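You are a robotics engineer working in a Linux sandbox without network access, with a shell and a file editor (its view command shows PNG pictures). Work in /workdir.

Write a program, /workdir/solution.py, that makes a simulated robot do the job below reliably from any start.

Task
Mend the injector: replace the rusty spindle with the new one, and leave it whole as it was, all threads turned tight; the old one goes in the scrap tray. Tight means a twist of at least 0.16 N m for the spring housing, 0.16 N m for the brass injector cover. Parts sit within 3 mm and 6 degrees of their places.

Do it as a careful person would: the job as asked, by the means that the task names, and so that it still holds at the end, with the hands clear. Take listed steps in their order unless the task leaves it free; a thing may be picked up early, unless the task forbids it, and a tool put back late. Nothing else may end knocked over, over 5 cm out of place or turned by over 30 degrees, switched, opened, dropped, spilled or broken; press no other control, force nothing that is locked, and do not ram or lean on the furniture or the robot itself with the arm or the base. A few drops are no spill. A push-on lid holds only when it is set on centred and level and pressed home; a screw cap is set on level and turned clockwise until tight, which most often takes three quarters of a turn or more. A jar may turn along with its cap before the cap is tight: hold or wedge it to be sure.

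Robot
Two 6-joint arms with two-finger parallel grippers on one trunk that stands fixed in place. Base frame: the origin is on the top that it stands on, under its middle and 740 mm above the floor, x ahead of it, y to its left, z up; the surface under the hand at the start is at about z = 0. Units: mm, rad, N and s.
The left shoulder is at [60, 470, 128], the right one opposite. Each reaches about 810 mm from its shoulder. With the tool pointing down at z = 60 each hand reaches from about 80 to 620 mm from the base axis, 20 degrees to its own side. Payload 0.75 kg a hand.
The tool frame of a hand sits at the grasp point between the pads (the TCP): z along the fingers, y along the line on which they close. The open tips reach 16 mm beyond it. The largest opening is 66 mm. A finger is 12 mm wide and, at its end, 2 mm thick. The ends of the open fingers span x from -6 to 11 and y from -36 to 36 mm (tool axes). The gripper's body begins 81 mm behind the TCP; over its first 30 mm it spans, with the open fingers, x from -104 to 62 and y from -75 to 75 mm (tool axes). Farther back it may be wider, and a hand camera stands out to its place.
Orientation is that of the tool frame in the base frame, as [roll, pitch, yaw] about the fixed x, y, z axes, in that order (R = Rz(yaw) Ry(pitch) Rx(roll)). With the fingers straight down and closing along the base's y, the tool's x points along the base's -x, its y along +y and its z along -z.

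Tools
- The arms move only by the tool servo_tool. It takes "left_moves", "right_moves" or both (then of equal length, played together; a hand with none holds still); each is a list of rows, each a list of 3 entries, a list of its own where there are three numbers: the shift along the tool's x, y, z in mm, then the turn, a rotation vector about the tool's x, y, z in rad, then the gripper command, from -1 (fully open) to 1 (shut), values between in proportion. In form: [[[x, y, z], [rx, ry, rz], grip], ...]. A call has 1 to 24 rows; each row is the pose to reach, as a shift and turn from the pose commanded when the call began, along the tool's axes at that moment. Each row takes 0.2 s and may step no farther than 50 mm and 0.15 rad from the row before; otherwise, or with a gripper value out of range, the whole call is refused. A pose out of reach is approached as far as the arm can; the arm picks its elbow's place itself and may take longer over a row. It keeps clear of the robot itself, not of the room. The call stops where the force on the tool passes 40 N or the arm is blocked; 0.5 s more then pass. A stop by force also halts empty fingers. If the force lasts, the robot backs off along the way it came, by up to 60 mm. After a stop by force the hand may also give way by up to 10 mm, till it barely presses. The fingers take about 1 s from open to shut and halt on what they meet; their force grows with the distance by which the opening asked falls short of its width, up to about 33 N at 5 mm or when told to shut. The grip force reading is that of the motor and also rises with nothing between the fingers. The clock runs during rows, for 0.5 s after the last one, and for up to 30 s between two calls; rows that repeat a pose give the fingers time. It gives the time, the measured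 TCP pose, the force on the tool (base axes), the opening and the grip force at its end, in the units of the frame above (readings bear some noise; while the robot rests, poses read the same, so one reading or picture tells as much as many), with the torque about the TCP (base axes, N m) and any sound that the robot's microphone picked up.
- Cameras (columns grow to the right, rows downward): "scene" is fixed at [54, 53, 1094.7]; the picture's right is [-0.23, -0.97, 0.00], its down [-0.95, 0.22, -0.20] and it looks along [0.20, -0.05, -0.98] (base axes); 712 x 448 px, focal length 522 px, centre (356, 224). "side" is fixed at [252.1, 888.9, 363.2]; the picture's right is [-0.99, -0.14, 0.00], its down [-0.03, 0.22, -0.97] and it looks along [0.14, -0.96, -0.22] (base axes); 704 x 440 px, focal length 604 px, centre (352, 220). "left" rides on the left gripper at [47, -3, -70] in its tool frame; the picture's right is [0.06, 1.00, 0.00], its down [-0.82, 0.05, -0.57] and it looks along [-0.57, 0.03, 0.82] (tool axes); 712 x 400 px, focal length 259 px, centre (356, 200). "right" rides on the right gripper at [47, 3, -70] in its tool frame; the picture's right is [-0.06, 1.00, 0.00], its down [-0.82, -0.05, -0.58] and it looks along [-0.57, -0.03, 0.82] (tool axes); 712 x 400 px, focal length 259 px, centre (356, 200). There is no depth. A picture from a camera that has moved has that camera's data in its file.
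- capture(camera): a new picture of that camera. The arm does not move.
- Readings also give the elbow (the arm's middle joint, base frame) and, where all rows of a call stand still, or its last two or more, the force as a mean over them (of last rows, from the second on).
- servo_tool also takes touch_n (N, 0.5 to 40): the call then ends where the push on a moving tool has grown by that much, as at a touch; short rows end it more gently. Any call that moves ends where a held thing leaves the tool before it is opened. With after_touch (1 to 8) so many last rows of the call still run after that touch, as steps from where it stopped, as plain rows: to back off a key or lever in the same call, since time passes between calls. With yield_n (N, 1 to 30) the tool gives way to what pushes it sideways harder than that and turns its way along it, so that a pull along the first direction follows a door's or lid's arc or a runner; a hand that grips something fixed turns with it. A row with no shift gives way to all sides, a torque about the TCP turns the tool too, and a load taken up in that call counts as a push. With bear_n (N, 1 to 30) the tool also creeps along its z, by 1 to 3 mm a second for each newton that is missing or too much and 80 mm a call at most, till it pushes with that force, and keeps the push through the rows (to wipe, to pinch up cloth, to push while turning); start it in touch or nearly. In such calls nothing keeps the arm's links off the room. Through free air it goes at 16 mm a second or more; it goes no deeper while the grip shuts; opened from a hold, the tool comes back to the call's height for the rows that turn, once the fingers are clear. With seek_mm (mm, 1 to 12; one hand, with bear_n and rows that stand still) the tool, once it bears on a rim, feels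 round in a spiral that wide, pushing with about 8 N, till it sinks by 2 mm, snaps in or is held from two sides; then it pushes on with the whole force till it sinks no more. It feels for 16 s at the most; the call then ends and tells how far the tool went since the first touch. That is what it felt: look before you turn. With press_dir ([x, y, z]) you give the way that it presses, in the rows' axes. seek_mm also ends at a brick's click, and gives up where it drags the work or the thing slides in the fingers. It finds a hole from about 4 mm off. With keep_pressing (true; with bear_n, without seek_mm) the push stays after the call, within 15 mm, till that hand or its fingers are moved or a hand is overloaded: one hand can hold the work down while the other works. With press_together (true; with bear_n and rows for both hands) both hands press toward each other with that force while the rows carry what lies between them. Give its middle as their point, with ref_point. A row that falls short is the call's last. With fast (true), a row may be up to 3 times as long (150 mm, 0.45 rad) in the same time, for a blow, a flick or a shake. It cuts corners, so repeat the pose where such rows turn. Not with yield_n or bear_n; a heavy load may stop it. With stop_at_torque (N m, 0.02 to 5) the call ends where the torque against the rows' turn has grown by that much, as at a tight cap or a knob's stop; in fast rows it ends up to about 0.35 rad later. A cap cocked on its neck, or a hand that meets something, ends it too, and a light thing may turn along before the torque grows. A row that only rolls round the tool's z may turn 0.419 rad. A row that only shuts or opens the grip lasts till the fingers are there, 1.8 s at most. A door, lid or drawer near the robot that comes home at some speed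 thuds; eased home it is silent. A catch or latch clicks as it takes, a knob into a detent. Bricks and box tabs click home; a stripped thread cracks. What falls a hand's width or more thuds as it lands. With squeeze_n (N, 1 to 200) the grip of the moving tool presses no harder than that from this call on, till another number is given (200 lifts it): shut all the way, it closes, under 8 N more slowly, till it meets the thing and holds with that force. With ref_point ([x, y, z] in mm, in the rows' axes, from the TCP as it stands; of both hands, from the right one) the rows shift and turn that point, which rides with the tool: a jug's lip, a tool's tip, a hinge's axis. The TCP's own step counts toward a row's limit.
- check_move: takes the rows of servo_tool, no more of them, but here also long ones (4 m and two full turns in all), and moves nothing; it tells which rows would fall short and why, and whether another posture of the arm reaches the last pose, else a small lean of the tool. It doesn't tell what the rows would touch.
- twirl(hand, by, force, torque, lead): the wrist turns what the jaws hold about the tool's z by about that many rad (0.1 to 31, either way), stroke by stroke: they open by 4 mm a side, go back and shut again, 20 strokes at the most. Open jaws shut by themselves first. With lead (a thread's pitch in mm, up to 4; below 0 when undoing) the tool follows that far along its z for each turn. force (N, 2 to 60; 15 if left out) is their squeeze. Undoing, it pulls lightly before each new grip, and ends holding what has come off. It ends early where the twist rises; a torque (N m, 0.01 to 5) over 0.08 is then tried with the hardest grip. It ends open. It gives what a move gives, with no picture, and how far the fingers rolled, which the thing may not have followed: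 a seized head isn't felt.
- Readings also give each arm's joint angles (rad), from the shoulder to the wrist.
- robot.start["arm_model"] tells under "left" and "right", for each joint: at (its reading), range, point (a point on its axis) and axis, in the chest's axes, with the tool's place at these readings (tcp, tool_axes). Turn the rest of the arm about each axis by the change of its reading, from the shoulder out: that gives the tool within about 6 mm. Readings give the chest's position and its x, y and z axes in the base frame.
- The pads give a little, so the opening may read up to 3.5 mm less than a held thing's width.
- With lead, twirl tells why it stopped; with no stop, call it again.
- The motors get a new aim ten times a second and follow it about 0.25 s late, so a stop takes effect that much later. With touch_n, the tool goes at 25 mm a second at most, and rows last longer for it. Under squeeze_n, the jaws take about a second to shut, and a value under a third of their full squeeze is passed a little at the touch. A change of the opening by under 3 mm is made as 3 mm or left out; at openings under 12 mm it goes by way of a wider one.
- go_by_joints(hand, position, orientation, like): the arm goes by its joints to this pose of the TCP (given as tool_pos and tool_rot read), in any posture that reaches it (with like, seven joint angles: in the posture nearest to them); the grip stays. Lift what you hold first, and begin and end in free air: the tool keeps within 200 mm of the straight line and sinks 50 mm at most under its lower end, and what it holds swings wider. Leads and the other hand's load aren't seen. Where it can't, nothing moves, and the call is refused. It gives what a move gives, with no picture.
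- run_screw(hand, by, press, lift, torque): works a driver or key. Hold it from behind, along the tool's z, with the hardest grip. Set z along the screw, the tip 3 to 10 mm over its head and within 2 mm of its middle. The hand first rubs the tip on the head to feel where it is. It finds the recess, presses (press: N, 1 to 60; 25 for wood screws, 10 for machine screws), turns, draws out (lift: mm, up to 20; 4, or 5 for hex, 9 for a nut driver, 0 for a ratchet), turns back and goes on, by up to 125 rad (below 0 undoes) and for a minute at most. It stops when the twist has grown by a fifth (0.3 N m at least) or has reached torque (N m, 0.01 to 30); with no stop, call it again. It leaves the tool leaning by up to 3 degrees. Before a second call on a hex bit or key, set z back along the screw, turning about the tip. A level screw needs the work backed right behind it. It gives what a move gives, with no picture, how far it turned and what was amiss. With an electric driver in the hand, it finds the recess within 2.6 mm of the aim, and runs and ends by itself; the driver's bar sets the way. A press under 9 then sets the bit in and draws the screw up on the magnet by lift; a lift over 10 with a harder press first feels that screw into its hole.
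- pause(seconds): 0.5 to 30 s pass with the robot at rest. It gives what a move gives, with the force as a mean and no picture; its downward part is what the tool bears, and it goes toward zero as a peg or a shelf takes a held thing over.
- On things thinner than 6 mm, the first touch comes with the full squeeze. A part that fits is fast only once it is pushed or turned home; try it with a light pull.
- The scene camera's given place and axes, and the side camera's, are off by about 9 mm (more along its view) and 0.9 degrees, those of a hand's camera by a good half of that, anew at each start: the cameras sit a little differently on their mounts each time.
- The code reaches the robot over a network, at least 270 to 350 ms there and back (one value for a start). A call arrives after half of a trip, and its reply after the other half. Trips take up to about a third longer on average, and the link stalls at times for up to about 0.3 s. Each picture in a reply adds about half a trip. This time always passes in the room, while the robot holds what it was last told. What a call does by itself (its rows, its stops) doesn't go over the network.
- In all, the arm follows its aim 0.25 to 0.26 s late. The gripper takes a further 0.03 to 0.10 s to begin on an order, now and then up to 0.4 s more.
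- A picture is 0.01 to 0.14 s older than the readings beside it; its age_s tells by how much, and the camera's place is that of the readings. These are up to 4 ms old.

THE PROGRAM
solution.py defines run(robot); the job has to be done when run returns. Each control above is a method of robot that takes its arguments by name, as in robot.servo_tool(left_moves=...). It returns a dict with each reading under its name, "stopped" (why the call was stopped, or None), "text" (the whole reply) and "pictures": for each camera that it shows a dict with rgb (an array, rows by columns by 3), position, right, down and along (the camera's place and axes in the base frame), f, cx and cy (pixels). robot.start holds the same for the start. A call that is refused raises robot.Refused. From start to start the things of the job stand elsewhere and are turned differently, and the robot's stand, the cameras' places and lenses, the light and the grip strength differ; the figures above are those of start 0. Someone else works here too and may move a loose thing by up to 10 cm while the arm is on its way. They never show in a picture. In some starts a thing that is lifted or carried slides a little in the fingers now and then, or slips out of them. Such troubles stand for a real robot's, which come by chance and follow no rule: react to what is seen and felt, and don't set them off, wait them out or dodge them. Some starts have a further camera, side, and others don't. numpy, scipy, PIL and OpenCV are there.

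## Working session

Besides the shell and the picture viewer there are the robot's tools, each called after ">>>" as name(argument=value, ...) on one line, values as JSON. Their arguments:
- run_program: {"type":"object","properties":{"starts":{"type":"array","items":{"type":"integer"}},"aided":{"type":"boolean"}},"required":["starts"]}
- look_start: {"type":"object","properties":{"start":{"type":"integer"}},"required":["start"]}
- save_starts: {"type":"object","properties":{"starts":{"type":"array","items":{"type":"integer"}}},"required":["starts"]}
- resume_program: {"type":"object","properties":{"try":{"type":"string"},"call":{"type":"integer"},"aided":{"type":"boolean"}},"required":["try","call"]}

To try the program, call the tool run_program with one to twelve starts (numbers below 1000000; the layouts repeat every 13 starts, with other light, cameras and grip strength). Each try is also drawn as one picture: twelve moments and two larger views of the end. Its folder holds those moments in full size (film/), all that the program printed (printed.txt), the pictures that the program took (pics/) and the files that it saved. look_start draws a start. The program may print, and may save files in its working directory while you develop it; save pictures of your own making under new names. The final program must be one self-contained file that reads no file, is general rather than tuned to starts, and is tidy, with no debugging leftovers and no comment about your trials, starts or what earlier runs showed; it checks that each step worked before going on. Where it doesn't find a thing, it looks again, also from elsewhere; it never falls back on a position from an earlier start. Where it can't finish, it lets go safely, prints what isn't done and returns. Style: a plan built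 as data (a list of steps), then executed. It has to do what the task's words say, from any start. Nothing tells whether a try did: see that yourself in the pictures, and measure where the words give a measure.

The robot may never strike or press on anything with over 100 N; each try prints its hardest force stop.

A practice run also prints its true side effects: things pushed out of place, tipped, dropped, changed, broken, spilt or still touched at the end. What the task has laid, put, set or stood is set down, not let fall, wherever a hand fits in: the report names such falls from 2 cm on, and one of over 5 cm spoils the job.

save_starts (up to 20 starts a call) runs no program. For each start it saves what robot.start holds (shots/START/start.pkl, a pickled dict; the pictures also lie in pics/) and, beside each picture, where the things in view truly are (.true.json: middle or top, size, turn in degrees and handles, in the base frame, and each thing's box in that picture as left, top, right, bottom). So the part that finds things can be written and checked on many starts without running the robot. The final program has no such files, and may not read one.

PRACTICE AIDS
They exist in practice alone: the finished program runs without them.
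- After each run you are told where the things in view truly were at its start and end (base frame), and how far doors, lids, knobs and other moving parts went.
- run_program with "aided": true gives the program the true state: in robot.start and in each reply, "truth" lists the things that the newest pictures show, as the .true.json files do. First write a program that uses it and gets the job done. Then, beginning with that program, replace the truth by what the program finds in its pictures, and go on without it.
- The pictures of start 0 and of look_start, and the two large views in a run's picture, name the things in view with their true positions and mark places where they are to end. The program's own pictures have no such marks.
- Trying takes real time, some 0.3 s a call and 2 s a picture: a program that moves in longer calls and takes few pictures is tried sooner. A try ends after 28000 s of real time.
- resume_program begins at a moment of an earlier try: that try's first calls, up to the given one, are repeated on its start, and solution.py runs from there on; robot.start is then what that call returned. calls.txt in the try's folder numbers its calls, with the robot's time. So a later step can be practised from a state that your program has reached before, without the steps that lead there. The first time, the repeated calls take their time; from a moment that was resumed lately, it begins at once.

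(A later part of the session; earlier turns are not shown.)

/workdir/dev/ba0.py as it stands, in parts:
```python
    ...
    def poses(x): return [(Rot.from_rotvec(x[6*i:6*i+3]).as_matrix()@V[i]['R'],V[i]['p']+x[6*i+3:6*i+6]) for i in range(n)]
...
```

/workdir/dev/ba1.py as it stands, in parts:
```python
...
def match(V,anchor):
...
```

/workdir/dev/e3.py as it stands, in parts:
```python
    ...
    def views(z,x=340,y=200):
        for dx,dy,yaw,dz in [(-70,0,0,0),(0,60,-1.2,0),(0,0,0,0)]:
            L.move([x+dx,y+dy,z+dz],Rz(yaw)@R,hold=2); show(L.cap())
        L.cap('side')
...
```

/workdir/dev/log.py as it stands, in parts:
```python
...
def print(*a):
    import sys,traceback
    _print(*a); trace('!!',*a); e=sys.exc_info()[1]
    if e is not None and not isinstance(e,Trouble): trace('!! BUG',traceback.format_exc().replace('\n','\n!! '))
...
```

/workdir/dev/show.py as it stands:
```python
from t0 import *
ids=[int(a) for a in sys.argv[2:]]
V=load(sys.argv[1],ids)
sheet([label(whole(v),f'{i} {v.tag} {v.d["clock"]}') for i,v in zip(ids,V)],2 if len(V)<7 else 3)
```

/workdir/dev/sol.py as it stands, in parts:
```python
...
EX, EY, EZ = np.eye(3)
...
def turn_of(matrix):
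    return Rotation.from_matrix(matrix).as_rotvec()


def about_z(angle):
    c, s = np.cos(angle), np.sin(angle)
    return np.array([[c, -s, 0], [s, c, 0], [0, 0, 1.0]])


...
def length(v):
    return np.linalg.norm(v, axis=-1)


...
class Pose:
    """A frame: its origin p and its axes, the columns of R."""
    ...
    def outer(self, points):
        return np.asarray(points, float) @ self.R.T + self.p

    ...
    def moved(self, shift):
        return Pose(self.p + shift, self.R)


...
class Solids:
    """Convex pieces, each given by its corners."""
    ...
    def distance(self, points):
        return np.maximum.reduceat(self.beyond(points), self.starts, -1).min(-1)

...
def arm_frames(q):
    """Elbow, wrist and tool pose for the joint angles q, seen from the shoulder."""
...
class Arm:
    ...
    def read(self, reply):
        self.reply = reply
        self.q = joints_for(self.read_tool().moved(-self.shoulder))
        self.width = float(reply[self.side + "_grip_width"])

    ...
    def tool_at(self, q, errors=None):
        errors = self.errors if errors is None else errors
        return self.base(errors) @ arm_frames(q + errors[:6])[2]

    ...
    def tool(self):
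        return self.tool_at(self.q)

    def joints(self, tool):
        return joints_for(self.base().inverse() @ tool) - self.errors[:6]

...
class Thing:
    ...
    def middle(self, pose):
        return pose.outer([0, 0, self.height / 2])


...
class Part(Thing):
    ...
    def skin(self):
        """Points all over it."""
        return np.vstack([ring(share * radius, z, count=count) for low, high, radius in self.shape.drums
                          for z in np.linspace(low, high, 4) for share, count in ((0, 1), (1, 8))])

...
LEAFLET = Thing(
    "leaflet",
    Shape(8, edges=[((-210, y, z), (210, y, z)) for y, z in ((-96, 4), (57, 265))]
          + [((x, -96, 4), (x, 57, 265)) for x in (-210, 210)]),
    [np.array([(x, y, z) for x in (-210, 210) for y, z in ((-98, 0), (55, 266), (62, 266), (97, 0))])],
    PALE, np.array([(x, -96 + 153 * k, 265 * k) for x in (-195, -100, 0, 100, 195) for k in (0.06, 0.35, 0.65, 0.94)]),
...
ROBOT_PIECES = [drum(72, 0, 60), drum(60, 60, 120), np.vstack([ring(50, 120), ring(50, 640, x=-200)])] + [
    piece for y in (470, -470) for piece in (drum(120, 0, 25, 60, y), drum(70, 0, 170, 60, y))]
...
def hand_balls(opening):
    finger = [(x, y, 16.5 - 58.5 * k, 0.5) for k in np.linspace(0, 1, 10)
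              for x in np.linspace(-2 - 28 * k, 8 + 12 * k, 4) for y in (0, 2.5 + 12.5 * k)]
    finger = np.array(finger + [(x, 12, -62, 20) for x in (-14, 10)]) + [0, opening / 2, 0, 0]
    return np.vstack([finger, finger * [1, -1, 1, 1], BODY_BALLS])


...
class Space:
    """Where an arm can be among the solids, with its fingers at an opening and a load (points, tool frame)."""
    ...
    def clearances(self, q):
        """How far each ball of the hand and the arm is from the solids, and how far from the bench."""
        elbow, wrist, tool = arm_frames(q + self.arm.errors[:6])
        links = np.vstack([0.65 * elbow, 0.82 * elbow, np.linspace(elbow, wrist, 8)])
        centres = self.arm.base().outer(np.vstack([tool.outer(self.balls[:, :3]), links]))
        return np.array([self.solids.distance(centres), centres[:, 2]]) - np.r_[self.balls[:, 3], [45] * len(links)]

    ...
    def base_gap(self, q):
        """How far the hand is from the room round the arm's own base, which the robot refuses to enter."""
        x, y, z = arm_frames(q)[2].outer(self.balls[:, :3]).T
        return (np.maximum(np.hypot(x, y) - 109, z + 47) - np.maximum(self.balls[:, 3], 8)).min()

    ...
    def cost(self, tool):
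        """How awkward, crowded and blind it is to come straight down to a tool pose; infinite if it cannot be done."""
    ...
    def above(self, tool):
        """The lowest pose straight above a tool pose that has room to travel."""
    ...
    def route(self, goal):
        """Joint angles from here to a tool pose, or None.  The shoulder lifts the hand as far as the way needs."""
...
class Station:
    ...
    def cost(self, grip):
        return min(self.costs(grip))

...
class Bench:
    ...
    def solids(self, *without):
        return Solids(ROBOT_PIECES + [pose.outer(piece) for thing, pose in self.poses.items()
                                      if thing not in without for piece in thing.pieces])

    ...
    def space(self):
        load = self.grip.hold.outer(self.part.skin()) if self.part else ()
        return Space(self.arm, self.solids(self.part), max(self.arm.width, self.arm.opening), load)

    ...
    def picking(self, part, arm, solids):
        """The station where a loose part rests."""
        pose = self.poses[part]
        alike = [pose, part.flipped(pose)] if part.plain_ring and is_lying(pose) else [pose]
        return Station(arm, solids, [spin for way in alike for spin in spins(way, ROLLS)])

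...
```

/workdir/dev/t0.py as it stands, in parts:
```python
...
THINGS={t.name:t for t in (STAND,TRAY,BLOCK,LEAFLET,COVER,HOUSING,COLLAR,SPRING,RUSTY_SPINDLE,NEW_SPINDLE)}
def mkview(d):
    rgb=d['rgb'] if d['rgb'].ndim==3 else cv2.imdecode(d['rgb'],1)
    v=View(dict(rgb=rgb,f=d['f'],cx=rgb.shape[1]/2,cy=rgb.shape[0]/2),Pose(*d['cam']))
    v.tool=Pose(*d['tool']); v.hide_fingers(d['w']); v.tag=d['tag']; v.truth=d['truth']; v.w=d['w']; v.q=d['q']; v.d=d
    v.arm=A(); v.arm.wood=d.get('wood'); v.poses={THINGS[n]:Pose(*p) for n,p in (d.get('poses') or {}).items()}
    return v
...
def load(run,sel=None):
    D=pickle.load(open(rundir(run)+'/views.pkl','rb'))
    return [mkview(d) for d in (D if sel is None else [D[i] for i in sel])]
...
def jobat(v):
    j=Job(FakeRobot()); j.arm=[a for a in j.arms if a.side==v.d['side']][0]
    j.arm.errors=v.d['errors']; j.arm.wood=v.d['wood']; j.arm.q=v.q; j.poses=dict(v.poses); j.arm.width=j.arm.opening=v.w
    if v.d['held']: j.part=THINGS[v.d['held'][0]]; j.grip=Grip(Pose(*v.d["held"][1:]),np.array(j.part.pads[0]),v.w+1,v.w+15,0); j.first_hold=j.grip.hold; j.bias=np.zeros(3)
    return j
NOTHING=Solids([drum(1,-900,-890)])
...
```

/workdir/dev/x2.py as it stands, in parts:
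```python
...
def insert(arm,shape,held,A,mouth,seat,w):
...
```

>>> run_program(starts=[117,118,119,120,121,122,125,127,154], aided=true)

```text
start 117: the program ran to its end; ended at 4196 s after 1725 calls; force stops 0; side effects: inj cover on the floor; picture: runs/041_start117/film.png
truly, at the start (base frame, mm): new spindle middle [286.0, 129.0, 38.0], turned 158.0 degrees; brass injector cover middle [340.0, 200.0, 114.0], turned -90.0 degrees; scrap tray top [430.0, -20.0, 4.0], turned -90.0 degrees; leaflet middle [664.0, 179.0, 133.0], turned -107.0 degrees; steel wear strip middle [163.0, 680.0, 6.0], turned -102.0 degrees
truly, at the end (base frame, mm): new spindle middle [470.0, 247.0, 10.0], turned -175.0 degrees; blue pressure spring middle [335.0, 349.0, 10.0], turned -123.0 degrees; bronze spring collar middle [199.0, 103.0, 6.0], turned -59.0 degrees; spring housing middle [209.0, 203.0, 32.0], turned -85.0 degrees; brass injector cover middle [234.0, 1990.0, -716.0], turned 110.0 degrees; rusty spindle middle [433.0, -18.0, 14.0], turned -28.0 degrees; scrap tray top [430.0, -20.0, 4.0], turned -90.0 degrees; steel wear strip middle [163.0, 680.0, 6.0], turned -102.0 degrees

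start 118: the program ran to its end; ended at 2567 s after 1129 calls; force stops 0; side effects: none; picture: runs/041_start118/film.png
truly, at the start (base frame, mm): new spindle middle [268.0, 126.0, 38.0], turned -62.0 degrees; brass injector cover middle [240.0, 200.0, 114.0], turned -90.0 degrees; scrap tray top [330.0, -20.0, 4.0], turned -90.0 degrees; leaflet middle [450.0, 304.0, 133.0], turned -76.0 degrees; wax tin middle [627.0, -411.0, 23.0], turned -83.0 degrees
truly, at the end (base frame, mm): new spindle middle [331.0, 183.0, 10.0], turned -179.0 degrees; blue pressure spring middle [181.0, 86.0, 10.0], turned -179.0 degrees; bronze spring collar middle [129.0, 243.0, 6.0], turned -6.0 degrees; spring housing middle [334.0, 93.0, 32.0], turned 171.0 degrees; brass injector cover middle [204.0, 339.0, 40.0], turned 16.0 degrees; rusty spindle middle [332.0, -19.0, 14.0], turned -54.0 degrees; scrap tray top [330.0, -20.0, 4.0], turned -90.0 degrees; leaflet middle [450.0, 304.0, 133.0], turned -76.0 degrees

start 119: the program ran to its end; ended at 2505 s after 1114 calls; force stops 0; side effects: none; picture: runs/041_start119/film.png
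truly, at the start (base frame, mm): new spindle middle [109.0, 123.0, 38.0], turned 124.0 degrees; brass injector cover middle [140.0, 200.0, 114.0], turned -90.0 degrees; scrap tray top [230.0, -20.0, 4.0], turned -90.0 degrees; leaflet middle [436.0, 284.0, 133.0], turned -82.0 degrees; wax tin middle [527.0, -411.0, 23.0], turned -83.0 degrees; carton middle [540.0, -290.0, 45.0], turned -90.0 degrees
truly, at the end (base frame, mm):

start 120: the program ran to its end; ended at 2734 s after 1246 calls; force stops 0; side effects: none; picture: runs/041_start120/film.png
truly, at the start (base frame, mm): new spindle middle [156.0, 72.0, 38.0], turned 33.0 degrees; brass injector cover middle [140.0, 150.0, 114.0], turned -90.0 degrees; scrap tray top [230.0, -70.0, 4.0], turned -90.0 degrees; leaflet middle [386.0, 277.0, 133.0], turned -105.0 degrees; carton middle [526.0, 680.0, 23.0], turned -85.0 degrees; wax tin middle [527.0, -461.0, 23.0], turned -83.0 degrees; carton middle [540.0, -340.0, 45.0], turned -90.0 degrees; paraffin tin middle [543.0, 807.0, 60.0], turned -90.0 degrees
truly, at the end (base frame, mm): new spindle middle [134.0, 298.0, 10.0], turned 79.0 degrees; blue pressure spring middle [262.0, 63.0, 13.0], turned 63.0 degrees; bronze spring collar middle [370.0, -37.0, 6.0], turned 125.0 degrees; spring housing middle [241.0, 371.0, 32.0], turned -32.0 degrees; brass injector cover middle [235.0, 281.0, 40.0], turned 27.0 degrees; rusty spindle middle [230.0, -64.0, 14.0], turned 171.0 degrees; scrap tray top [230.0, -70.0, 4.0], turned -90.0 degrees; leaflet middle [386.0, 277.0, 133.0], turned -105.0 degrees; wax tin middle [527.0, -461.0, 23.0], turned -83.0 degrees; carton middle [540.0, -340.0, 45.0], turned -90.0 degrees

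start 121: the program ran to its end; ended at 3332 s after 1548 calls; force stops 1, the hardest at 45 N; side effects: none; picture: runs/041_start121/film.png
truly, at the start (base frame, mm): new spindle middle [142.0, 124.0, 38.0], turned -27.0 degrees; brass injector cover middle [140.0, 200.0, 114.0], turned -90.0 degrees; scrap tray top [230.0, -20.0, 4.0], turned -90.0 degrees; leaflet middle [320.0, 292.0, 133.0], turned -78.0 degrees; wax tin middle [527.0, -411.0, 23.0], turned -83.0 degrees; carton middle [540.0, -290.0, 45.0], turned -90.0 degrees
truly, at the end (base frame, mm):

start 122: the program ran to its end; ended at 3591 s after 1484 calls; force stops 3, the hardest at 53 N; side effects: none; picture: runs/041_start122/film.png
truly, at the start (base frame, mm): new spindle middle [173.0, 71.0, 38.0], turned -168.0 degrees; brass injector cover middle [240.0, 200.0, 114.0], turned -90.0 degrees; scrap tray top [330.0, -20.0, 4.0], turned -90.0 degrees; leaflet middle [478.0, 310.0, 133.0], turned -77.0 degrees; spindle block middle [144.0, 61.0, 15.0], turned -68.0 degrees; wax tin middle [627.0, -411.0, 23.0], turned -83.0 degrees
truly, at the end (base frame, mm):

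start 125: the program ran to its end; ended at 2733 s after 1202 calls; force stops 0; side effects: none; picture: runs/041_start125/film.png
truly, at the start (base frame, mm): new spindle middle [134.0, 44.0, 38.0], turned 53.0 degrees; brass injector cover middle [190.0, 200.0, 114.0], turned -90.0 degrees; scrap tray top [280.0, -20.0, 4.0], turned -90.0 degrees; leaflet middle [408.0, 287.0, 133.0], turned -95.0 degrees; wax tin middle [577.0, -411.0, 23.0], turned -83.0 degrees; carton middle [590.0, -290.0, 45.0], turned -90.0 degrees
truly, at the end (base frame, mm): new spindle middle [241.0, 426.0, 10.0], turned 180.0 degrees; blue pressure spring middle [181.0, 59.0, 13.0], turned 15.0 degrees; bronze spring collar middle [252.0, 89.0, 6.0], turned 18.0 degrees; spring housing middle [329.0, 590.0, 32.0], turned -138.0 degrees; brass injector cover middle [248.0, 320.0, 40.0], turned -21.0 degrees; rusty spindle middle [281.0, -16.0, 14.0], turned -162.0 degrees; scrap tray top [280.0, -20.0, 4.0], turned -90.0 degrees; leaflet middle [410.0, 287.0, 133.0], turned -95.0 degrees; wax tin middle [577.0, -411.0, 23.0], turned -83.0 degrees; carton middle [590.0, -290.0, 45.0], turned -90.0 degrees

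start 127: the program ran to its end; ended at 3199 s after 1405 calls; force stops 0; side effects: none; picture: runs/041_start127/film.png
truly, at the start (base frame, mm): new spindle middle [184.0, 276.0, 38.0], turned 72.0 degrees; brass injector cover middle [190.0, 200.0, 114.0], turned -90.0 degrees; scrap tray top [280.0, -20.0, 4.0], turned -90.0 degrees; leaflet middle [531.0, 187.0, 133.0], turned -83.0 degrees; wax tin middle [577.0, -411.0, 23.0], turned -83.0 degrees; carton middle [590.0, -290.0, 45.0], turned -90.0 degrees
truly, at the end (base frame, mm): new spindle middle [315.0, 240.0, 10.0], turned 144.0 degrees; blue pressure spring middle [229.0, 349.0, 13.0], turned -134.0 degrees; bronze spring collar middle [328.0, 360.0, 6.0], turned -103.0 degrees; spring housing middle [388.0, 461.0, 32.0], turned -109.0 degrees; brass injector cover middle [329.0, 152.0, 40.0], turned -57.0 degrees; rusty spindle middle [272.0, -16.0, 14.0], turned -163.0 degrees; scrap tray top [280.0, -20.0, 4.0], turned -90.0 degrees; wax tin middle [577.0, -411.0, 23.0], turned -83.0 degrees; carton middle [590.0, -290.0, 45.0], turned -90.0 degrees

start 154: the program ran to its end; ended at 2689 s after 1173 calls; force stops 0; side effects: none; picture: runs/041_start154/film.png
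truly, at the start (base frame, mm): new spindle middle [242.0, 69.0, 10.0], turned 172.0 degrees; brass injector cover middle [240.0, 200.0, 114.0], turned -90.0 degrees; scrap tray top [330.0, -20.0, 4.0], turned -90.0 degrees; leaflet middle [465.0, 301.0, 133.0], turned -83.0 degrees; scrap tray middle [330.0, -20.0, 14.0], turned -90.0 degrees; wax tin middle [627.0, -411.0, 23.0], turned -83.0 degrees
truly, at the end (base frame, mm):
```

```bash
cd /workdir; cat > dev/cyc.py <<'EOF'
import sys,glob,re,collections
tot=collections.Counter()
for d in sorted(glob.glob('/workdir/runs/'+sys.argv[1]+'*')):
    L=open(d+'/log.txt',errors='ignore').read().split('\n'); cur=None; E={}
    for l in L:
        m=re.match(r'== (cycle \d+ .*) (\d+) ([\d.]+)$',l)
        if m: cur=E.setdefault(m[1],dict(tr=[],ok=False,drop=False,t=m[3],v=None))
        elif l.startswith('== '): cur=None
        elif cur is not None:
            if 'forced drop' in l: cur['drop']=True
            elif l.startswith('!! recovered'): cur['ok']=True
            elif l.startswith('!!'): cur['tr'].append(l.split("': ")[-1][:70])
            elif '[view' in l and cur['drop'] and cur['v'] is None: cur['v']=l.strip()
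    for k,e in E.items():
        if e['drop']: tot[k.split(' ',2)[2],e['ok']]+=1
        if e['tr'] or e['drop'] and not e['ok']: print(d[-8:],k,e['t'],e['v'],'ok' if e['ok'] else 'FAIL',dict(collections.Counter(e['tr'])))
print(sorted(tot.items()))
EOF
python3 dev/cyc.py 041
```

```text
start117 cycle 0 brass injector cover 616.60 [view 92] ok {'the brass injector cover is not where it was': 1}
start117 cycle 1 new spindle 1008.20 [view 133] ok {'the new spindle is not where it was': 1}
start117 cycle 5 brass injector cover 1915.60 [view 254] FAIL {'the brass injector cover is nowhere to be seen': 5}
start117 cycle 8 blue pressure spring 3644.20 [view 523] ok {'the hand has no room to place the blue pressure spring': 1}
start117 cycle 9 bronze spring collar 3823.40 [view 546] ok {'the left arm was stopped: stopped in row 11 (left hand): the held thin': 1}
start120 cycle 2 spring housing 883.40 [view 130] ok {'the left arm was stopped: stopped in row 16 (left hand): the held thin': 1, 'the spring housing is no longer there': 1}
start120 cycle 6 new spindle 1818.20 [view 266] ok {'the fingers cannot get round the new spindle': 1}
start120 cycle 8 blue pressure spring 2274.90 [view 333] ok {'the blue pressure spring is no longer there': 1}
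start121 cycle 2 spring housing 1014.90 [view 136] ok {'the left arm fell short': 1}
start121 cycle 7 spring housing 2264.20 [view 300] ok {'the left arm was stopped: stopped in row 18 (left hand): the force on ': 1}
start121 cycle 8 blue pressure spring 2692.10 [view 347] ok {'the hand has no room to place the blue pressure spring': 1}
start122 cycle 7 spring housing 2724.00 [view 363] FAIL {'the left arm was stopped: stopped in row 11 (left hand): the force on ': 3, 'the left arm fell short': 2}
start122 cycle 8 blue pressure spring 3190.80 [view 405] ok {'the blue pressure spring is not where it was': 1}
start127 cycle 0 brass injector cover 618.00 [view 92] ok {'the brass injector cover is not where it was': 1}
start127 cycle 2 spring housing 1114.70 [view 150] ok {'the spring housing is not where it was': 1}
start127 cycle 5 brass injector cover 1849.70 [view 248] ok {'the brass injector cover is no longer there': 1}
start127 cycle 6 new spindle 2279.40 [view 313] ok {'the new spindle is not where it was': 1}
[(('blue pressure spring', True), 18), (('brass injector cover', False), 1), (('brass injector cover', True), 17), (('bronze spring collar', True), 18), (('new spindle', True), 18), (('spring housing', False), 1), (('spring housing', True), 17)]
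```

```bash
cd /workdir; awk '/^== cycle 7 spring housing 1/,/^== cycle 7 spring housing 4/' runs/041_start122/log.txt | grep -av "notice\|\[view" | cut -c1-210; echo; awk '/^== cycle 7 spring housing 1/,/^== cycle 8/' runs/041_start121/log.txt | grep -av "notice" | cut -c1-210 | head -40; grep -a -A30 "^== cycle 7 spring housing 1" runs/041_start122/log.txt | grep -a view | tr -d '\n'
```

```text
== cycle 7 spring housing 1 2765.80
search spring housing [([252.0, 172.0, 136.0], 0.59, 0.52), ([252.0, 173.0, 136.0], 0.61, 0.53), ([184.0, 396.0, 19.0], 0.64, 0.61)]
knurl 0.05 0.01
search spring housing [([170.0, 383.0, 19.0], 0.3, 0.29), ([184.0, 397.0, 19.0], 0.57, 0.55), ([184.0, 396.0, 19.0], 0.59, 0.57)]
knurl 0.17 0.01
relay spring housing left [249.  369.3   0. ] [0. 0. 1.] 50.89
refit spring housing [206.99 418.62  17.06] [ 0.14  0.07 -0.35] 0.62 696
  way left 29.27 21.00 [-1.2   0.11  2.47  0.49  1.36 -1.91]
   ~reply 2887.00 stopped in row 11 (left hand): the force on the tool passed its limit at 53 N (the readings are from after the stop) (hand on the robot's body); the commanded pose is now the measured one ['st
!! Trouble in the step 'cycle 7 spring housing': the left arm was stopped: stopped in row 11 (left hand): the force on the tool passed its limit at 53 N (the readings are from after the stop) (hand on the robot
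== cycle 7 spring housing 2 2887.00
relay spring housing left [269.  389.3   0. ] [0. 0. 1.] 53.67
refit spring housing [206.8  418.6   16.94] [-0.19 -0.02 -0.12] 0.61 715
  way left 20.82 30.34 [-1.13 -0.03  2.59  0.6   1.23 -2.01]
refit spring housing [207.44 419.62  16.91] [ 0.64  1.01 -0.04] 0.58 134
   ~force 2963.70 [12.8, -15.2, 22.7] [198.37 392.7   61.87]
   ~force 2964.80 [14.6, -19.5, 23.4] [198.17 392.99  61.68]
   ~force 2965.90 [14.9, -19.2, 25.1] [198.06 393.1   61.48]
   ~force 2967.00 [16.2, -19.8, 25.8] [197.96 393.2   61.38]
   ~force 2968.10 [16.1, -20.6, 24.5] [197.77 393.48  61.2 ]
   ~force 2969.20 [16.2, -19.6, 24.5] [197.77 393.48  61.11]
   ~force 2970.30 [17.8, -20.5, 23.2] [197.77 393.48  61.11]
   ~force 2971.30 [13.9, -17.2, 23.6] [197.77 393.39  60.91]
!! Trouble in the step 'cycle 7 spring housing': the left arm fell short
== cycle 7 spring housing 3 2971.30
   ~force 2972.60 [13.9, -16.9, 23.2] [197.77 393.49  60.82]
relay spring housing left [249.  369.3   0. ] [0. 0. 1.] 53.67
refit spring housing [206.88 418.72  16.8 ] [-0.56 -0.9  -0.11] 0.61 693
  way left 27.97 25.22 [-1.22  0.12  2.48  0.48  1.35  1.22]
   ~reply 3037.60 stopped in row 11 (left hand): the force on the tool passed its limit at 53 N (the readings are from after the stop) (hand on the robot's body); the commanded pose is now the measured one ['st
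!! Trouble in the step 'cycle 7 spring housing': the left arm was stopped: stopped in row 11 (left hand): the force on the tool passed its limit at 53 N (the readings are from after the stop) (hand on the robot
== cycle 7 spring housing 4 3037.60

== cycle 7 spring housing 1 2305.20
   [view 300]
   [view 301]
   [view 302]
   [view 303]
search spring housing [([384.0, 22.0, 17.0], 0.38, 0.35), ([388.0, 25.0, 18.0], 0.61, 0.58), ([388.0, 24.0, 17.0], 0.66, 0.62)]
knurl 0.27 0.01
   [view 304]
   [view 305]
   [view 306]
   [view 307]
search spring housing [([377.0, 48.0, 18.0], 0.31, 0.29), ([388.0, 25.0, 18.0], 0.68, 0.64), ([388.0, 25.0, 18.0], 0.68, 0.64)]
knurl 0.31 0.01
relay spring housing right [415.45 -35.43  18.  ] [-0.87  0.5   0.  ] 64.11
   [view 308]
   [view 309]
   [view 310]
refit spring housing [401.95  -4.81  16.82] [ 0.78 -0.27 -1.33] 0.73 698
  way right 11.66 5.71 [0.88 0.87 0.95 0.37 1.16 1.87]
   [view 311]
refit spring housing [400.93  -4.26  16.81] [-1.02  0.54 -0.01] 0.60 173
   [view 312]
refit spring housing [401.58  -5.72  16.75] [ 0.65 -1.46 -0.06] 0.54 159
closed spring housing 34.00 | true [ 249. -177.   18.] tilt 90
   [view 313]
measure spring housing [-31.31   1.07 -13.67] [ 0.27 -2.03 -0.67] [0.67, 0.67, 0.58, 0.57, 0.67, 0.58] 117
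bias spring housing [ 0.44  0.02 -0.62] [ 0.87 -0.01 -0.32]
   [view 314]
measure spring housing [-31.86   1.05 -12.67] [ 0.08  0.83 -0.16] [0.72, 0.72, 0.71, 0.7, 0.7, 0.72] 115
   [view 315]
measure spring housing [-31.91   1.02 -12.59] [ 0.01  0.38 -0.02] [0.65, 0.65, 0.65, 0.65, 0.65, 0.65] 115
down spring housing [ 1.12  0.42 -3.05] | true [ 251. -220.   18.] tilt 90
   [view 316]
refit spring housing [415.54 -37.13  18.05] [-1.08 -2.23  0.05] 0.61 179
relay spring housing left [487.74  30.57   0.  ] [0. 0. 1.] 33.53
   [view 317]
   [view 318]
   [view 319]
refit spring housing [415.1  -36.75  18.6 ] [-0.44  0.39  0.55] 0.69 604
  way left 10.16 6.11 [-1.05  0.7   1.26  0.25  0.83  2.49]
   [view 363]   [view 364]   [view 365]   [view 366]   [view 367]   [view 368]   [view 369]   [view 370]   [view 371]   [view 372]   [view 373]
```

```bash
cd /workdir/dev; cat > t38.py <<'EOF'
from t0 import *
import glob,re
sol.trace=lambda *a:None
rows=[]
for d in sorted(glob.glob('/workdir/runs/03[3-9]*')+glob.glob('/workdir/runs/04*')):
    try: L=open(d+'/log.txt',errors='ignore').read().split('\n')
    except Exception: continue
    D=None
    for n,l in enumerate(L):
        m=re.match(r'  way (\w+) ([\d.]+) ([\d.]+) (.*)',l)
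        if not m: continue
        h,c=float(m[2]),float(m[3])
        out=next((x for x in L[n+1:] if x.startswith(('closed','!!'))),'')
        ok=out.startswith('closed')
        if h+c<22 and (ok or 'no longer' in out): continue
        D=D or pickle.load(open(d+'/views.pkl','rb'))
        i=int(re.findall(r'\d+',next(x for x in L[n::-1] if '[view' in x))[0])
        name=next(x for x in L[n::-1] if x.startswith('refit'))[6:].split(' [')[0]
        v=mkview(D[i]); j=jobat(v); part=THINGS[name]; so=j.solids(part)
        st=j.picking(part,j.arm,so); best=min(g.handicap+st.cost(g) for g in part.grips)
        sk=j.poses[part].outer(part.skin())
        near=min([(Solids([p.outer(c) for c in t.pieces]).distance(sk).min(),t.name) for t,p in j.poses.items() if t is not part]+[(Solids(ROBOT_PIECES).distance(sk).min(),'robot')])
        print(d[-12:],i,name[:10].ljust(10),m[1][0],f'h {h:4.0f} c {c:4.0f} best {best:4.0f} r {length((part.middle(j.poses[part])-j.arm.shoulder)[:2]):4.0f} near {near[0]:4.0f} {near[1][:8]:8s}','ok' if ok else out.split("': ")[-1][:40],flush=True)
EOF
python3 t38.py
```

```text
/033_start84 23 new spindl l h   14 c   24 best   38 r  611 near   57 spindle  ok
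/037_start84 23 new spindl l h   14 c   24 best   38 r  611 near   57 spindle  ok
/037_start92 109 rusty spin l h   16 c   14 best   30 r  587 near    2 scrap tr ok
039_start110 23 new spindl l h   14 c   24 best   38 r  612 near   57 spindle  the new spindle is no longer there
039_start115 169 brass inje l h   36 c   35 best   72 r  141 near   -0 robot    the left arm fell short
039_start115 173 brass inje l h   36 c   41 best   73 r  140 near   -0 robot    the left arm fell short
039_start115 177 brass inje l h   42 c   40 best   74 r  140 near   -0 robot    the left arm fell short
039_start115 181 brass inje l h   42 c   46 best   73 r  141 near   -1 robot    the left arm fell short
039_start115 185 brass inje l h   36 c   60 best   73 r  140 near   -1 robot    the left arm fell short
039_start115 189 brass inje l h   42 c   62 best   73 r  140 near   -0 robot    the fingers cannot get round the brass i
040_start123 23 new spindl l h   14 c   24 best   38 r  611 near   57 spindle  ok
041_start118 114 new spindl l h   17 c    8 best   24 r  494 near    2 scrap tr ok
041_start119 114 new spindl l h   15 c   17 best   31 r  371 near    8 injector ok
041_start120 140 spring hou l h   18 c   16 best   32 r  269 near    4 injector ok
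041_start120 167 spring hou l h   23 c   14 best   17 r  211 near    2 brass in ok
041_start120 257 new spindl l h    8 c   15 best   15 r  161 near   34 robot    the fingers cannot get round the new spi
041_start121 146 spring hou l h   30 c   17 best   30 r  530 near   11 blue pre ok
041_start121 331 spring hou l h    6 c    4 best   10 r  612 near   66 leaflet  the left arm was stopped: stopped in row
041_start122 373 spring hou l h   29 c   21 best   45 r  144 near    5 robot    the left arm was stopped: stopped in row
041_start122 376 spring hou l h   21 c   30 best   45 r  144 near    5 robot    the left arm fell short
041_start122 380 spring hou l h   28 c   25 best   44 r  144 near    6 robot    the left arm was stopped: stopped in row
041_start122 383 spring hou l h   29 c   29 best   45 r  144 near    5 robot    the left arm was stopped: stopped in row
041_start122 386 spring hou l h   21 c   36 best   45 r  144 near    5 robot    the left arm fell short
041_start125 146 spring hou l h   24 c    5 best   29 r  268 near    6 leaflet  ok
041_start125 291 spring hou l h   20 c    7 best   26 r  403 near   11 injector ok
```

```bash
cd /workdir; awk '/\[view 331\]/,/\[view 338\]/' runs/041_start121/log.txt | grep -av "notice" | cut -c1-330 | head -40;  python3 dev/show.py 041_start121 329 330 331 332 333 334
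```

```text
   [view 331]
refit spring housing [485.05  29.42   0.61] [-0.13  0.32  0.16] 0.80 624
  way left 5.53 4.38 [-0.98  0.9   0.89  0.6   1.19 -1.43]
   ~moved 2627.20 leaflet [320.0, 292.0, 133.0] -> [313.0, 281.0, 134.0] 0 tool [481.25  24.7  211.52]
   ~reply 2627.20 stopped in row 18 (left hand): the force on the tool passed its limit at 45 N (the readings are from after the stop); the commanded pose is now the measured one ['stops so far: 1, the hardest at 45 N', 'stopped in row 18 (left hand): the force on the tool passed its limit at 45 N (the readings are from after th
!! Trouble in the step 'cycle 7 spring housing': the left arm was stopped: stopped in row 18 (left hand): the force on the tool passed its limit at 45 N (the readings are from after the stop); the commanded pose is now the measured one
== cycle 7 spring housing 2 2627.20
   [view 332]
   [view 333]
   [view 334]
refit spring housing [484.96  29.11   0.49] [-0.09 -0.3  -0.12] 0.77 649
  way left 9.13 6.00 [-1.02  0.89  0.97  0.79  1.14  1.57]
   ~moved 2651.20 leaflet [313.0, 282.0, 133.0] -> [331.0, 282.0, 133.0] 0 tool [484.32  26.92 102.38]
   [view 335]
refit spring housing [485.12  29.21   0.25] [ 0.17  0.1  -0.23] 0.84 128
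   [view 336]
refit spring housing [485.03  29.05   0.31] [-0.09 -0.16  0.05] 0.82 106
closed spring housing 34.70 | true [ 347. -172.   32.] tilt 0
   [view 337]
measure spring housing [-23.57   0.25  30.19] [-0.06  2.05 -0.05] [0.81, 0.81, 0.66, 0.83, 0.81, 0.61] 82
bias spring housing [-0.16  0.01  0.24] [ 0.07 -0.21  0.39]
   [view 338]
```

View /workdir/m0.png

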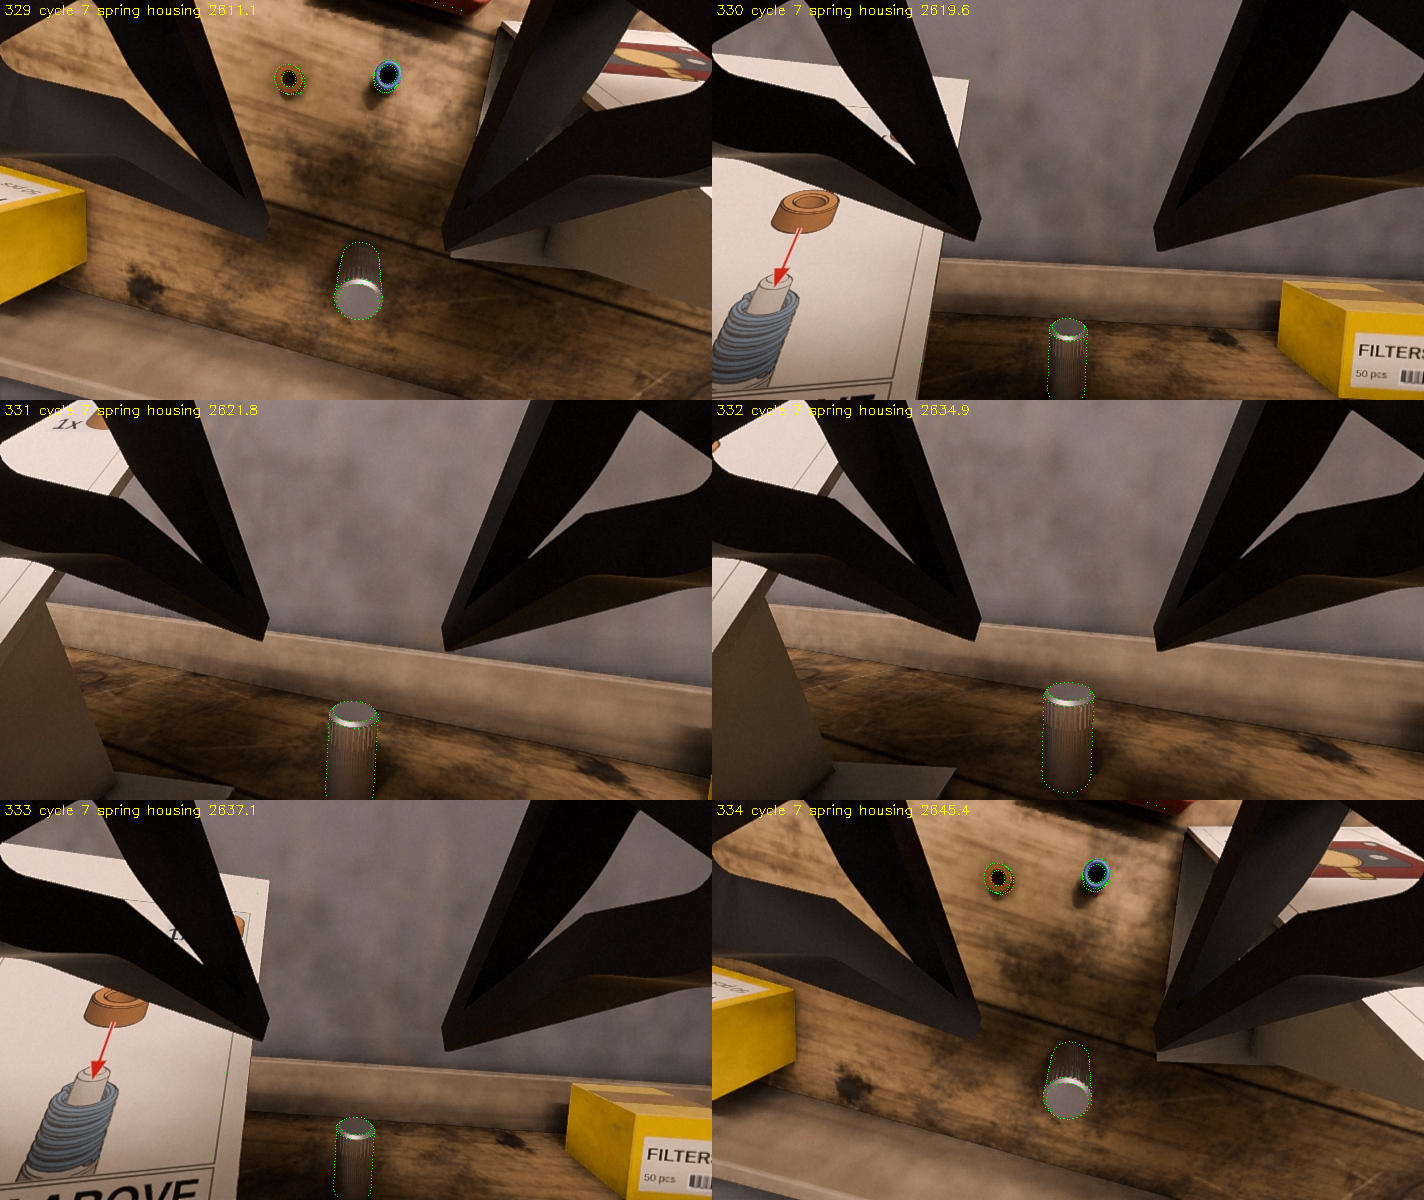

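```bash
cd /workdir/dev; cat > t39.py <<'EOF'
from t0 import *
import glob
for d in [d for r in sys.argv[1:] for d in sorted(glob.glob('/workdir/runs/'+r+'*'))]:
    try: D=pickle.load(open(d+'/views.pkl','rb'))
    except Exception: continue
    last=None; out=[]
    for i,v in enumerate(D):
        if 'leaflet' in v['poses'] and 'leaflet' in v['truth'] and 'injector' in v['poses'] and not v['tag'].startswith(('find','survey')):
            p=Pose(*v['poses']['leaflet']); T=v['truth']; off=v['poses']['injector'][0]-T['axis']
            e=(p.p-off-T['leaflet']['centre'])[:2].round(); a=round((np.degrees(turn_of(p.R)[2])-T['leaflet']['yaw']+180)%360-180)
            if last is None or length(e-last)>3: out.append((i,e.tolist(),a)); last=e
    if len(out)!=1 or length(np.array(out[0][1]))>8: print(d[-12:],out)
EOF
python3 t39.py 039 04; grep -a "leaflet" ../runs/041_start121/log.txt | grep -av "^notice" | cut -c1-200; cat > /tmp/q.py <<'EOF'
import sys; sys.path.insert(0,'/workdir/dev')
from t0 import *
v=load('041_start121',[331])[0]; j=jobat(v); a=j.arm
goal=np.array([-0.98,0.9,0.89,0.6,1.19,-1.43]); sp=j.space(); up=sp.above(a.tool_at(goal)); print(a.q,up.p,a.joints(up))
P=sp.route(up)
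for q in P: c=sp.clearances(q); print(q,a.tool_at(q).p,c[0].min().round(),c[0].argmin(),arm_frames(q)[0]+a.shoulder,arm_frames(q)[1]+a.shoulder)
print(j.poses[LEAFLET].outer(LEAFLET.pieces[0]))
EOF
python3 /tmp/q.py
```

```text
039_start107 [(21, [3.0, -8.0], -2)]
040_start109 [(21, [2.0, -9.0], -2)]
041_start120 [(21, [3.0, -8.0], -2)]
041_start121 [(21, [-2.0, 0.0], 0), (332, [5.0, 10.0], -4), (335, [-13.0, 10.0], -8), (351, [-1.0, -1.0], 1)]
041_start122 [(21, [1.0, -9.0], -2), (82, [-9.0, -10.0], -4), (93, [4.0, -9.0], -2)]
search leaflet [([272.0, 499.0, 131.0], 0.7, 0.65), ([293.0, 398.0, 132.0], 0.69, 0.66), ([315.0, 293.0, 133.0], 0.87, 0.84)]
refit leaflet [315.88 293.22   1.86] [0.46 0.36 0.91] 0.82 1485
   ~moved 2627.20 leaflet [320.0, 292.0, 133.0] -> [313.0, 281.0, 134.0] 0 tool [481.25  24.7  211.52]
   ~moved 2651.20 leaflet [313.0, 282.0, 133.0] -> [331.0, 282.0, 133.0] 0 tool [484.32  26.92 102.38]
search leaflet [([402.0, 87.0, 133.0], 0.29, 0.25), ([357.0, 67.0, 131.0], 0.29, 0.26), ([328.0, 282.0, 134.0], 0.9, 0.71)]
[-1.24  0.7   1.02  0.91  1.39 -1.66] [483.05  30.52 102.53] [-0.98  0.85  0.76  0.57  1.34 -1.33]
[-1.24  0.35  1.02  0.91  1.39 -1.66] [373.67  42.22 338.93] 58.0 1 [111.59 320.99 390.27] [207.47  43.18 450.51]
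[-1.22  0.35  1.01  0.89  1.39 -1.64] [378.56  42.4  337.04] 53.0 1 [114.35 319.65 388.94] [213.88  43.49 450.81]
[-1.21  0.36  1.    0.87  1.39 -1.63] [383.46  42.62 335.18] 48.0 1 [117.15 318.37 387.6 ] [220.3   43.91 451.1 ]
[-1.2   0.37  0.98  0.85  1.38 -1.61] [388.37  42.88 333.36] 44.0 3 [119.99 317.14 386.24] [226.73  44.44 451.37]
[-1.18  0.38  0.97  0.84  1.38 -1.59] [393.28  43.19 331.57] 40.0 5 [122.87 315.98 384.86] [233.17  45.09 451.61]
[-1.17  0.39  0.95  0.82  1.38 -1.57] [398.2   43.54 329.83] 35.0 7 [125.79 314.87 383.46] [239.61  45.86 451.84]
[-1.16  0.4   0.94  0.8   1.37 -1.56] [403.14  43.93 328.13] 32.0 7 [128.75 313.83 382.05] [246.06  46.74 452.04]
[-1.14  0.4   0.93  0.78  1.37 -1.54] [408.08  44.38 326.46] 30.0 7 [131.74 312.85 380.62] [252.51  47.74 452.23]
[-1.13  0.41  0.91  0.76  1.37 -1.52] [413.03  44.87 324.84] 29.0 7 [134.76 311.94 379.17] [258.95  48.85 452.4 ]
[-1.12  0.42  0.9   0.75  1.37 -1.5 ] [417.99  45.41 323.26] 27.0 7 [137.82 311.09 377.7 ] [265.39  50.08 452.54]
[-1.1   0.43  0.88  0.73  1.36 -1.49] [422.96  46.   321.72] 26.0 7 [140.91 310.31 376.22] [271.82  51.43 452.67]
[-1.09  0.44  0.87  0.71  1.36 -1.47] [427.94  46.65 320.23] 26.0 7 [144.03 309.59 374.71] [278.25  52.89 452.78]
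[-1.08  0.45  0.86  0.69  1.36 -1.45] [432.93  47.35 318.78] 26.0 5 [147.17 308.93 373.2 ] [284.66  54.47 452.86]
[-1.06  0.45  0.84  0.68  1.35 -1.43] [437.92  48.1  317.38] 25.0 15 [150.35 308.35 371.66] [291.06  56.17 452.93]
[-1.05  0.46  0.83  0.66  1.35 -1.42] [442.93  48.91 316.02] 25.0 15 [153.55 307.83 370.11] [297.45  57.99 452.98]
[-1.03  0.47  0.82  0.64  1.35 -1.4 ] [447.94  49.77 314.71] 25.0 13 [156.77 307.38 368.54] [303.82  59.91 453.01]
[-1.02  0.48  0.8   0.62  1.35 -1.38] [452.95  50.7  313.45] 24.0 23 [160.01 307.   366.95] [310.16  61.96 453.02]
[-1.01  0.49  0.79  0.61  1.34 -1.36] [457.98  51.69 312.23] 23.0 23 [163.28 306.7  365.35] [316.49  64.12 453.01]
[-0.99  0.5   0.77  0.59  1.34 -1.35] [463.01  52.73 311.06] 25.0 31 [166.56 306.46 363.73] [322.79  66.4  452.98]
[-0.98  0.5   0.76  0.57  1.34 -1.33] [468.05  53.84 309.94] 26.0 31 [169.87 306.29 362.09] [329.06  68.79 452.93]
[-0.98  0.85  0.76  0.57  1.34 -1.33] [483.05  30.52 102.53] 0.0 168 [207.89 249.56 280.36] [374.77   0.59 267.66]
[[175.52 477.61   1.86]
 [325.03 510.11 267.86]
 [331.87 511.59 267.86]
 [366.07 519.02   1.86]
 [264.72  67.19   1.86]
 [414.23  99.69 267.86]
 [421.07 101.17 267.86]
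 [455.27 108.61   1.86]]
```

```bash
cd /workdir/dev; cat > /tmp/q.py <<'EOF'
import sys; sys.path.insert(0,'/workdir/dev')
from t0 import *
v=load('041_start122',[377])[0]; j=jobat(v); a=j.arm
print(v.q,v.tool.p,v.w)
def rep(q,w):
    B=hand_balls(w); t=arm_frames(q)[2]; c=t.outer(B[:,:3]); d=np.hypot(c[:,0],c[:,1])-B[:,3]
    print('tool',t.p+a.shoulder,'gap',Space(a,NOTHING,w).base_gap(q).round())
    for k in np.argsort(d)[:5]: print('   ',k,B[k],'r',d[k].round(),'z',(c[k,2]+128).round(),'in waist frame',(c[k]@about_z(q[0])).round())
for g,zs in (([-1.13,-0.03,2.59,0.6,1.23,-2.01],[61.5]),([-1.2,0.11,2.47,0.49,1.36,-1.91],[50,70]),([-1.22,0.12,2.48,0.48,1.35,1.22],[50,70])):
    T=a.tool_at(np.array(g))
    for z in zs: rep(a.joints(T.moved(EZ*(z-T.p[2]))),v.w)
EOF
python3 /tmp/q.py; python3 - <<'EOF'
import cv2,glob,numpy as np
ims=[]
for s in range(20):
    f=glob.glob(f'/workdir/shots/{s}/pics/*side.png')
    if f: ims.append(cv2.imread(f[0]))
print(len(ims))
ims=[cv2.resize(i,(704,440)) for i in ims[:4]]
cv2.imwrite('/workdir/m0.png',np.vstack([np.hstack(ims[:2]),np.hstack(ims[2:4])]))
EOF
```

```text
[-1.14 -0.15  2.54  0.61  1.36 -1.92] [198.91 391.47  63.74] 49.5
tool [208.49 405.73  71.32] gap 7.0
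    173 [ 20.  64. -92.  20.] r 90.0 z 153.0 in waist frame [107.  29.  25.]
    168 [-20.  64. -92.  20.] r 107.0 z 175.0 in waist frame [111.  62.  47.]
    81 [ 10.    36.75 -62.    20.  ] r 111.0 z 125.0 in waist frame [117.  58.  -3.]
    172 [ 20.  32. -92.  20.] r 119.0 z 139.0 in waist frame [135.  35.  11.]
    79 [ 20.    39.75 -42.     0.5 ] r 120.0 z 107.0 in waist frame [104.  60. -21.]
tool [192.32 384.    59.21] gap 10.0
    173 [ 20.  64. -92.  20.] r 114.0 z 146.0 in waist frame [133.  19.  18.]
    81 [ 10.    36.75 -62.    20.  ] r 125.0 z 116.0 in waist frame [137.  47. -12.]
    39 [13.33 32.81 -9.5   0.5 ] r 127.0 z 78.0 in waist frame [107.  69. -50.]
    47 [ 14.67  34.19 -16.     0.5 ] r 127.0 z 83.0 in waist frame [109.  65. -45.]
    31 [12.   31.42 -3.    0.5 ] r 127.0 z 74.0 in waist frame [104.  74. -54.]
tool [192.14 384.32  79.57] gap 10.0
    173 [ 20.  64. -92.  20.] r 114.0 z 166.0 in waist frame [133.  18.  38.]
    81 [ 10.    36.75 -62.    20.  ] r 124.0 z 136.0 in waist frame [137.  47.   8.]
    39 [13.33 32.81 -9.5   0.5 ] r 126.0 z 99.0 in waist frame [106.  69. -29.]
    47 [ 14.67  34.19 -16.     0.5 ] r 126.0 z 103.0 in waist frame [109.  65. -25.]
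    31 [12.   31.42 -3.    0.5 ] r 126.0 z 94.0 in waist frame [104.  73. -34.]
tool [187.34 384.66  59.12] gap 4.0
    164 [-20. -64. -92.  20.] r 111.0 z 146.0 in waist frame [130.  17.  18.]
    162 [-14.   -36.75 -62.    20.  ] r 119.0 z 114.0 in waist frame [133.  42. -14.]
    139 [-23.78 -36.97 -29.     0.5 ] r 120.0 z 88.0 in waist frame [111.  48. -40.]
    131 [-20.67 -35.58 -22.5    0.5 ] r 120.0 z 85.0 in waist frame [108.  54. -43.]
    147 [-26.89 -38.36 -35.5    0.5 ] r 120.0 z 92.0 in waist frame [113.  42. -36.]
tool [187.17 384.97  79.47] gap 6.0
    164 [-20. -64. -92.  20.] r 111.0 z 166.0 in waist frame [130.  17.  38.]
    162 [-14.   -36.75 -62.    20.  ] r 119.0 z 134.0 in waist frame [133.  42.   6.]
    139 [-23.78 -36.97 -29.     0.5 ] r 120.0 z 108.0 in waist frame [110.  48. -20.]
    131 [-20.67 -35.58 -22.5    0.5 ] r 120.0 z 105.0 in waist frame [108.  54. -23.]
    147 [-26.89 -38.36 -35.5    0.5 ] r 120.0 z 112.0 in waist frame [113.  42. -16.]
20
```

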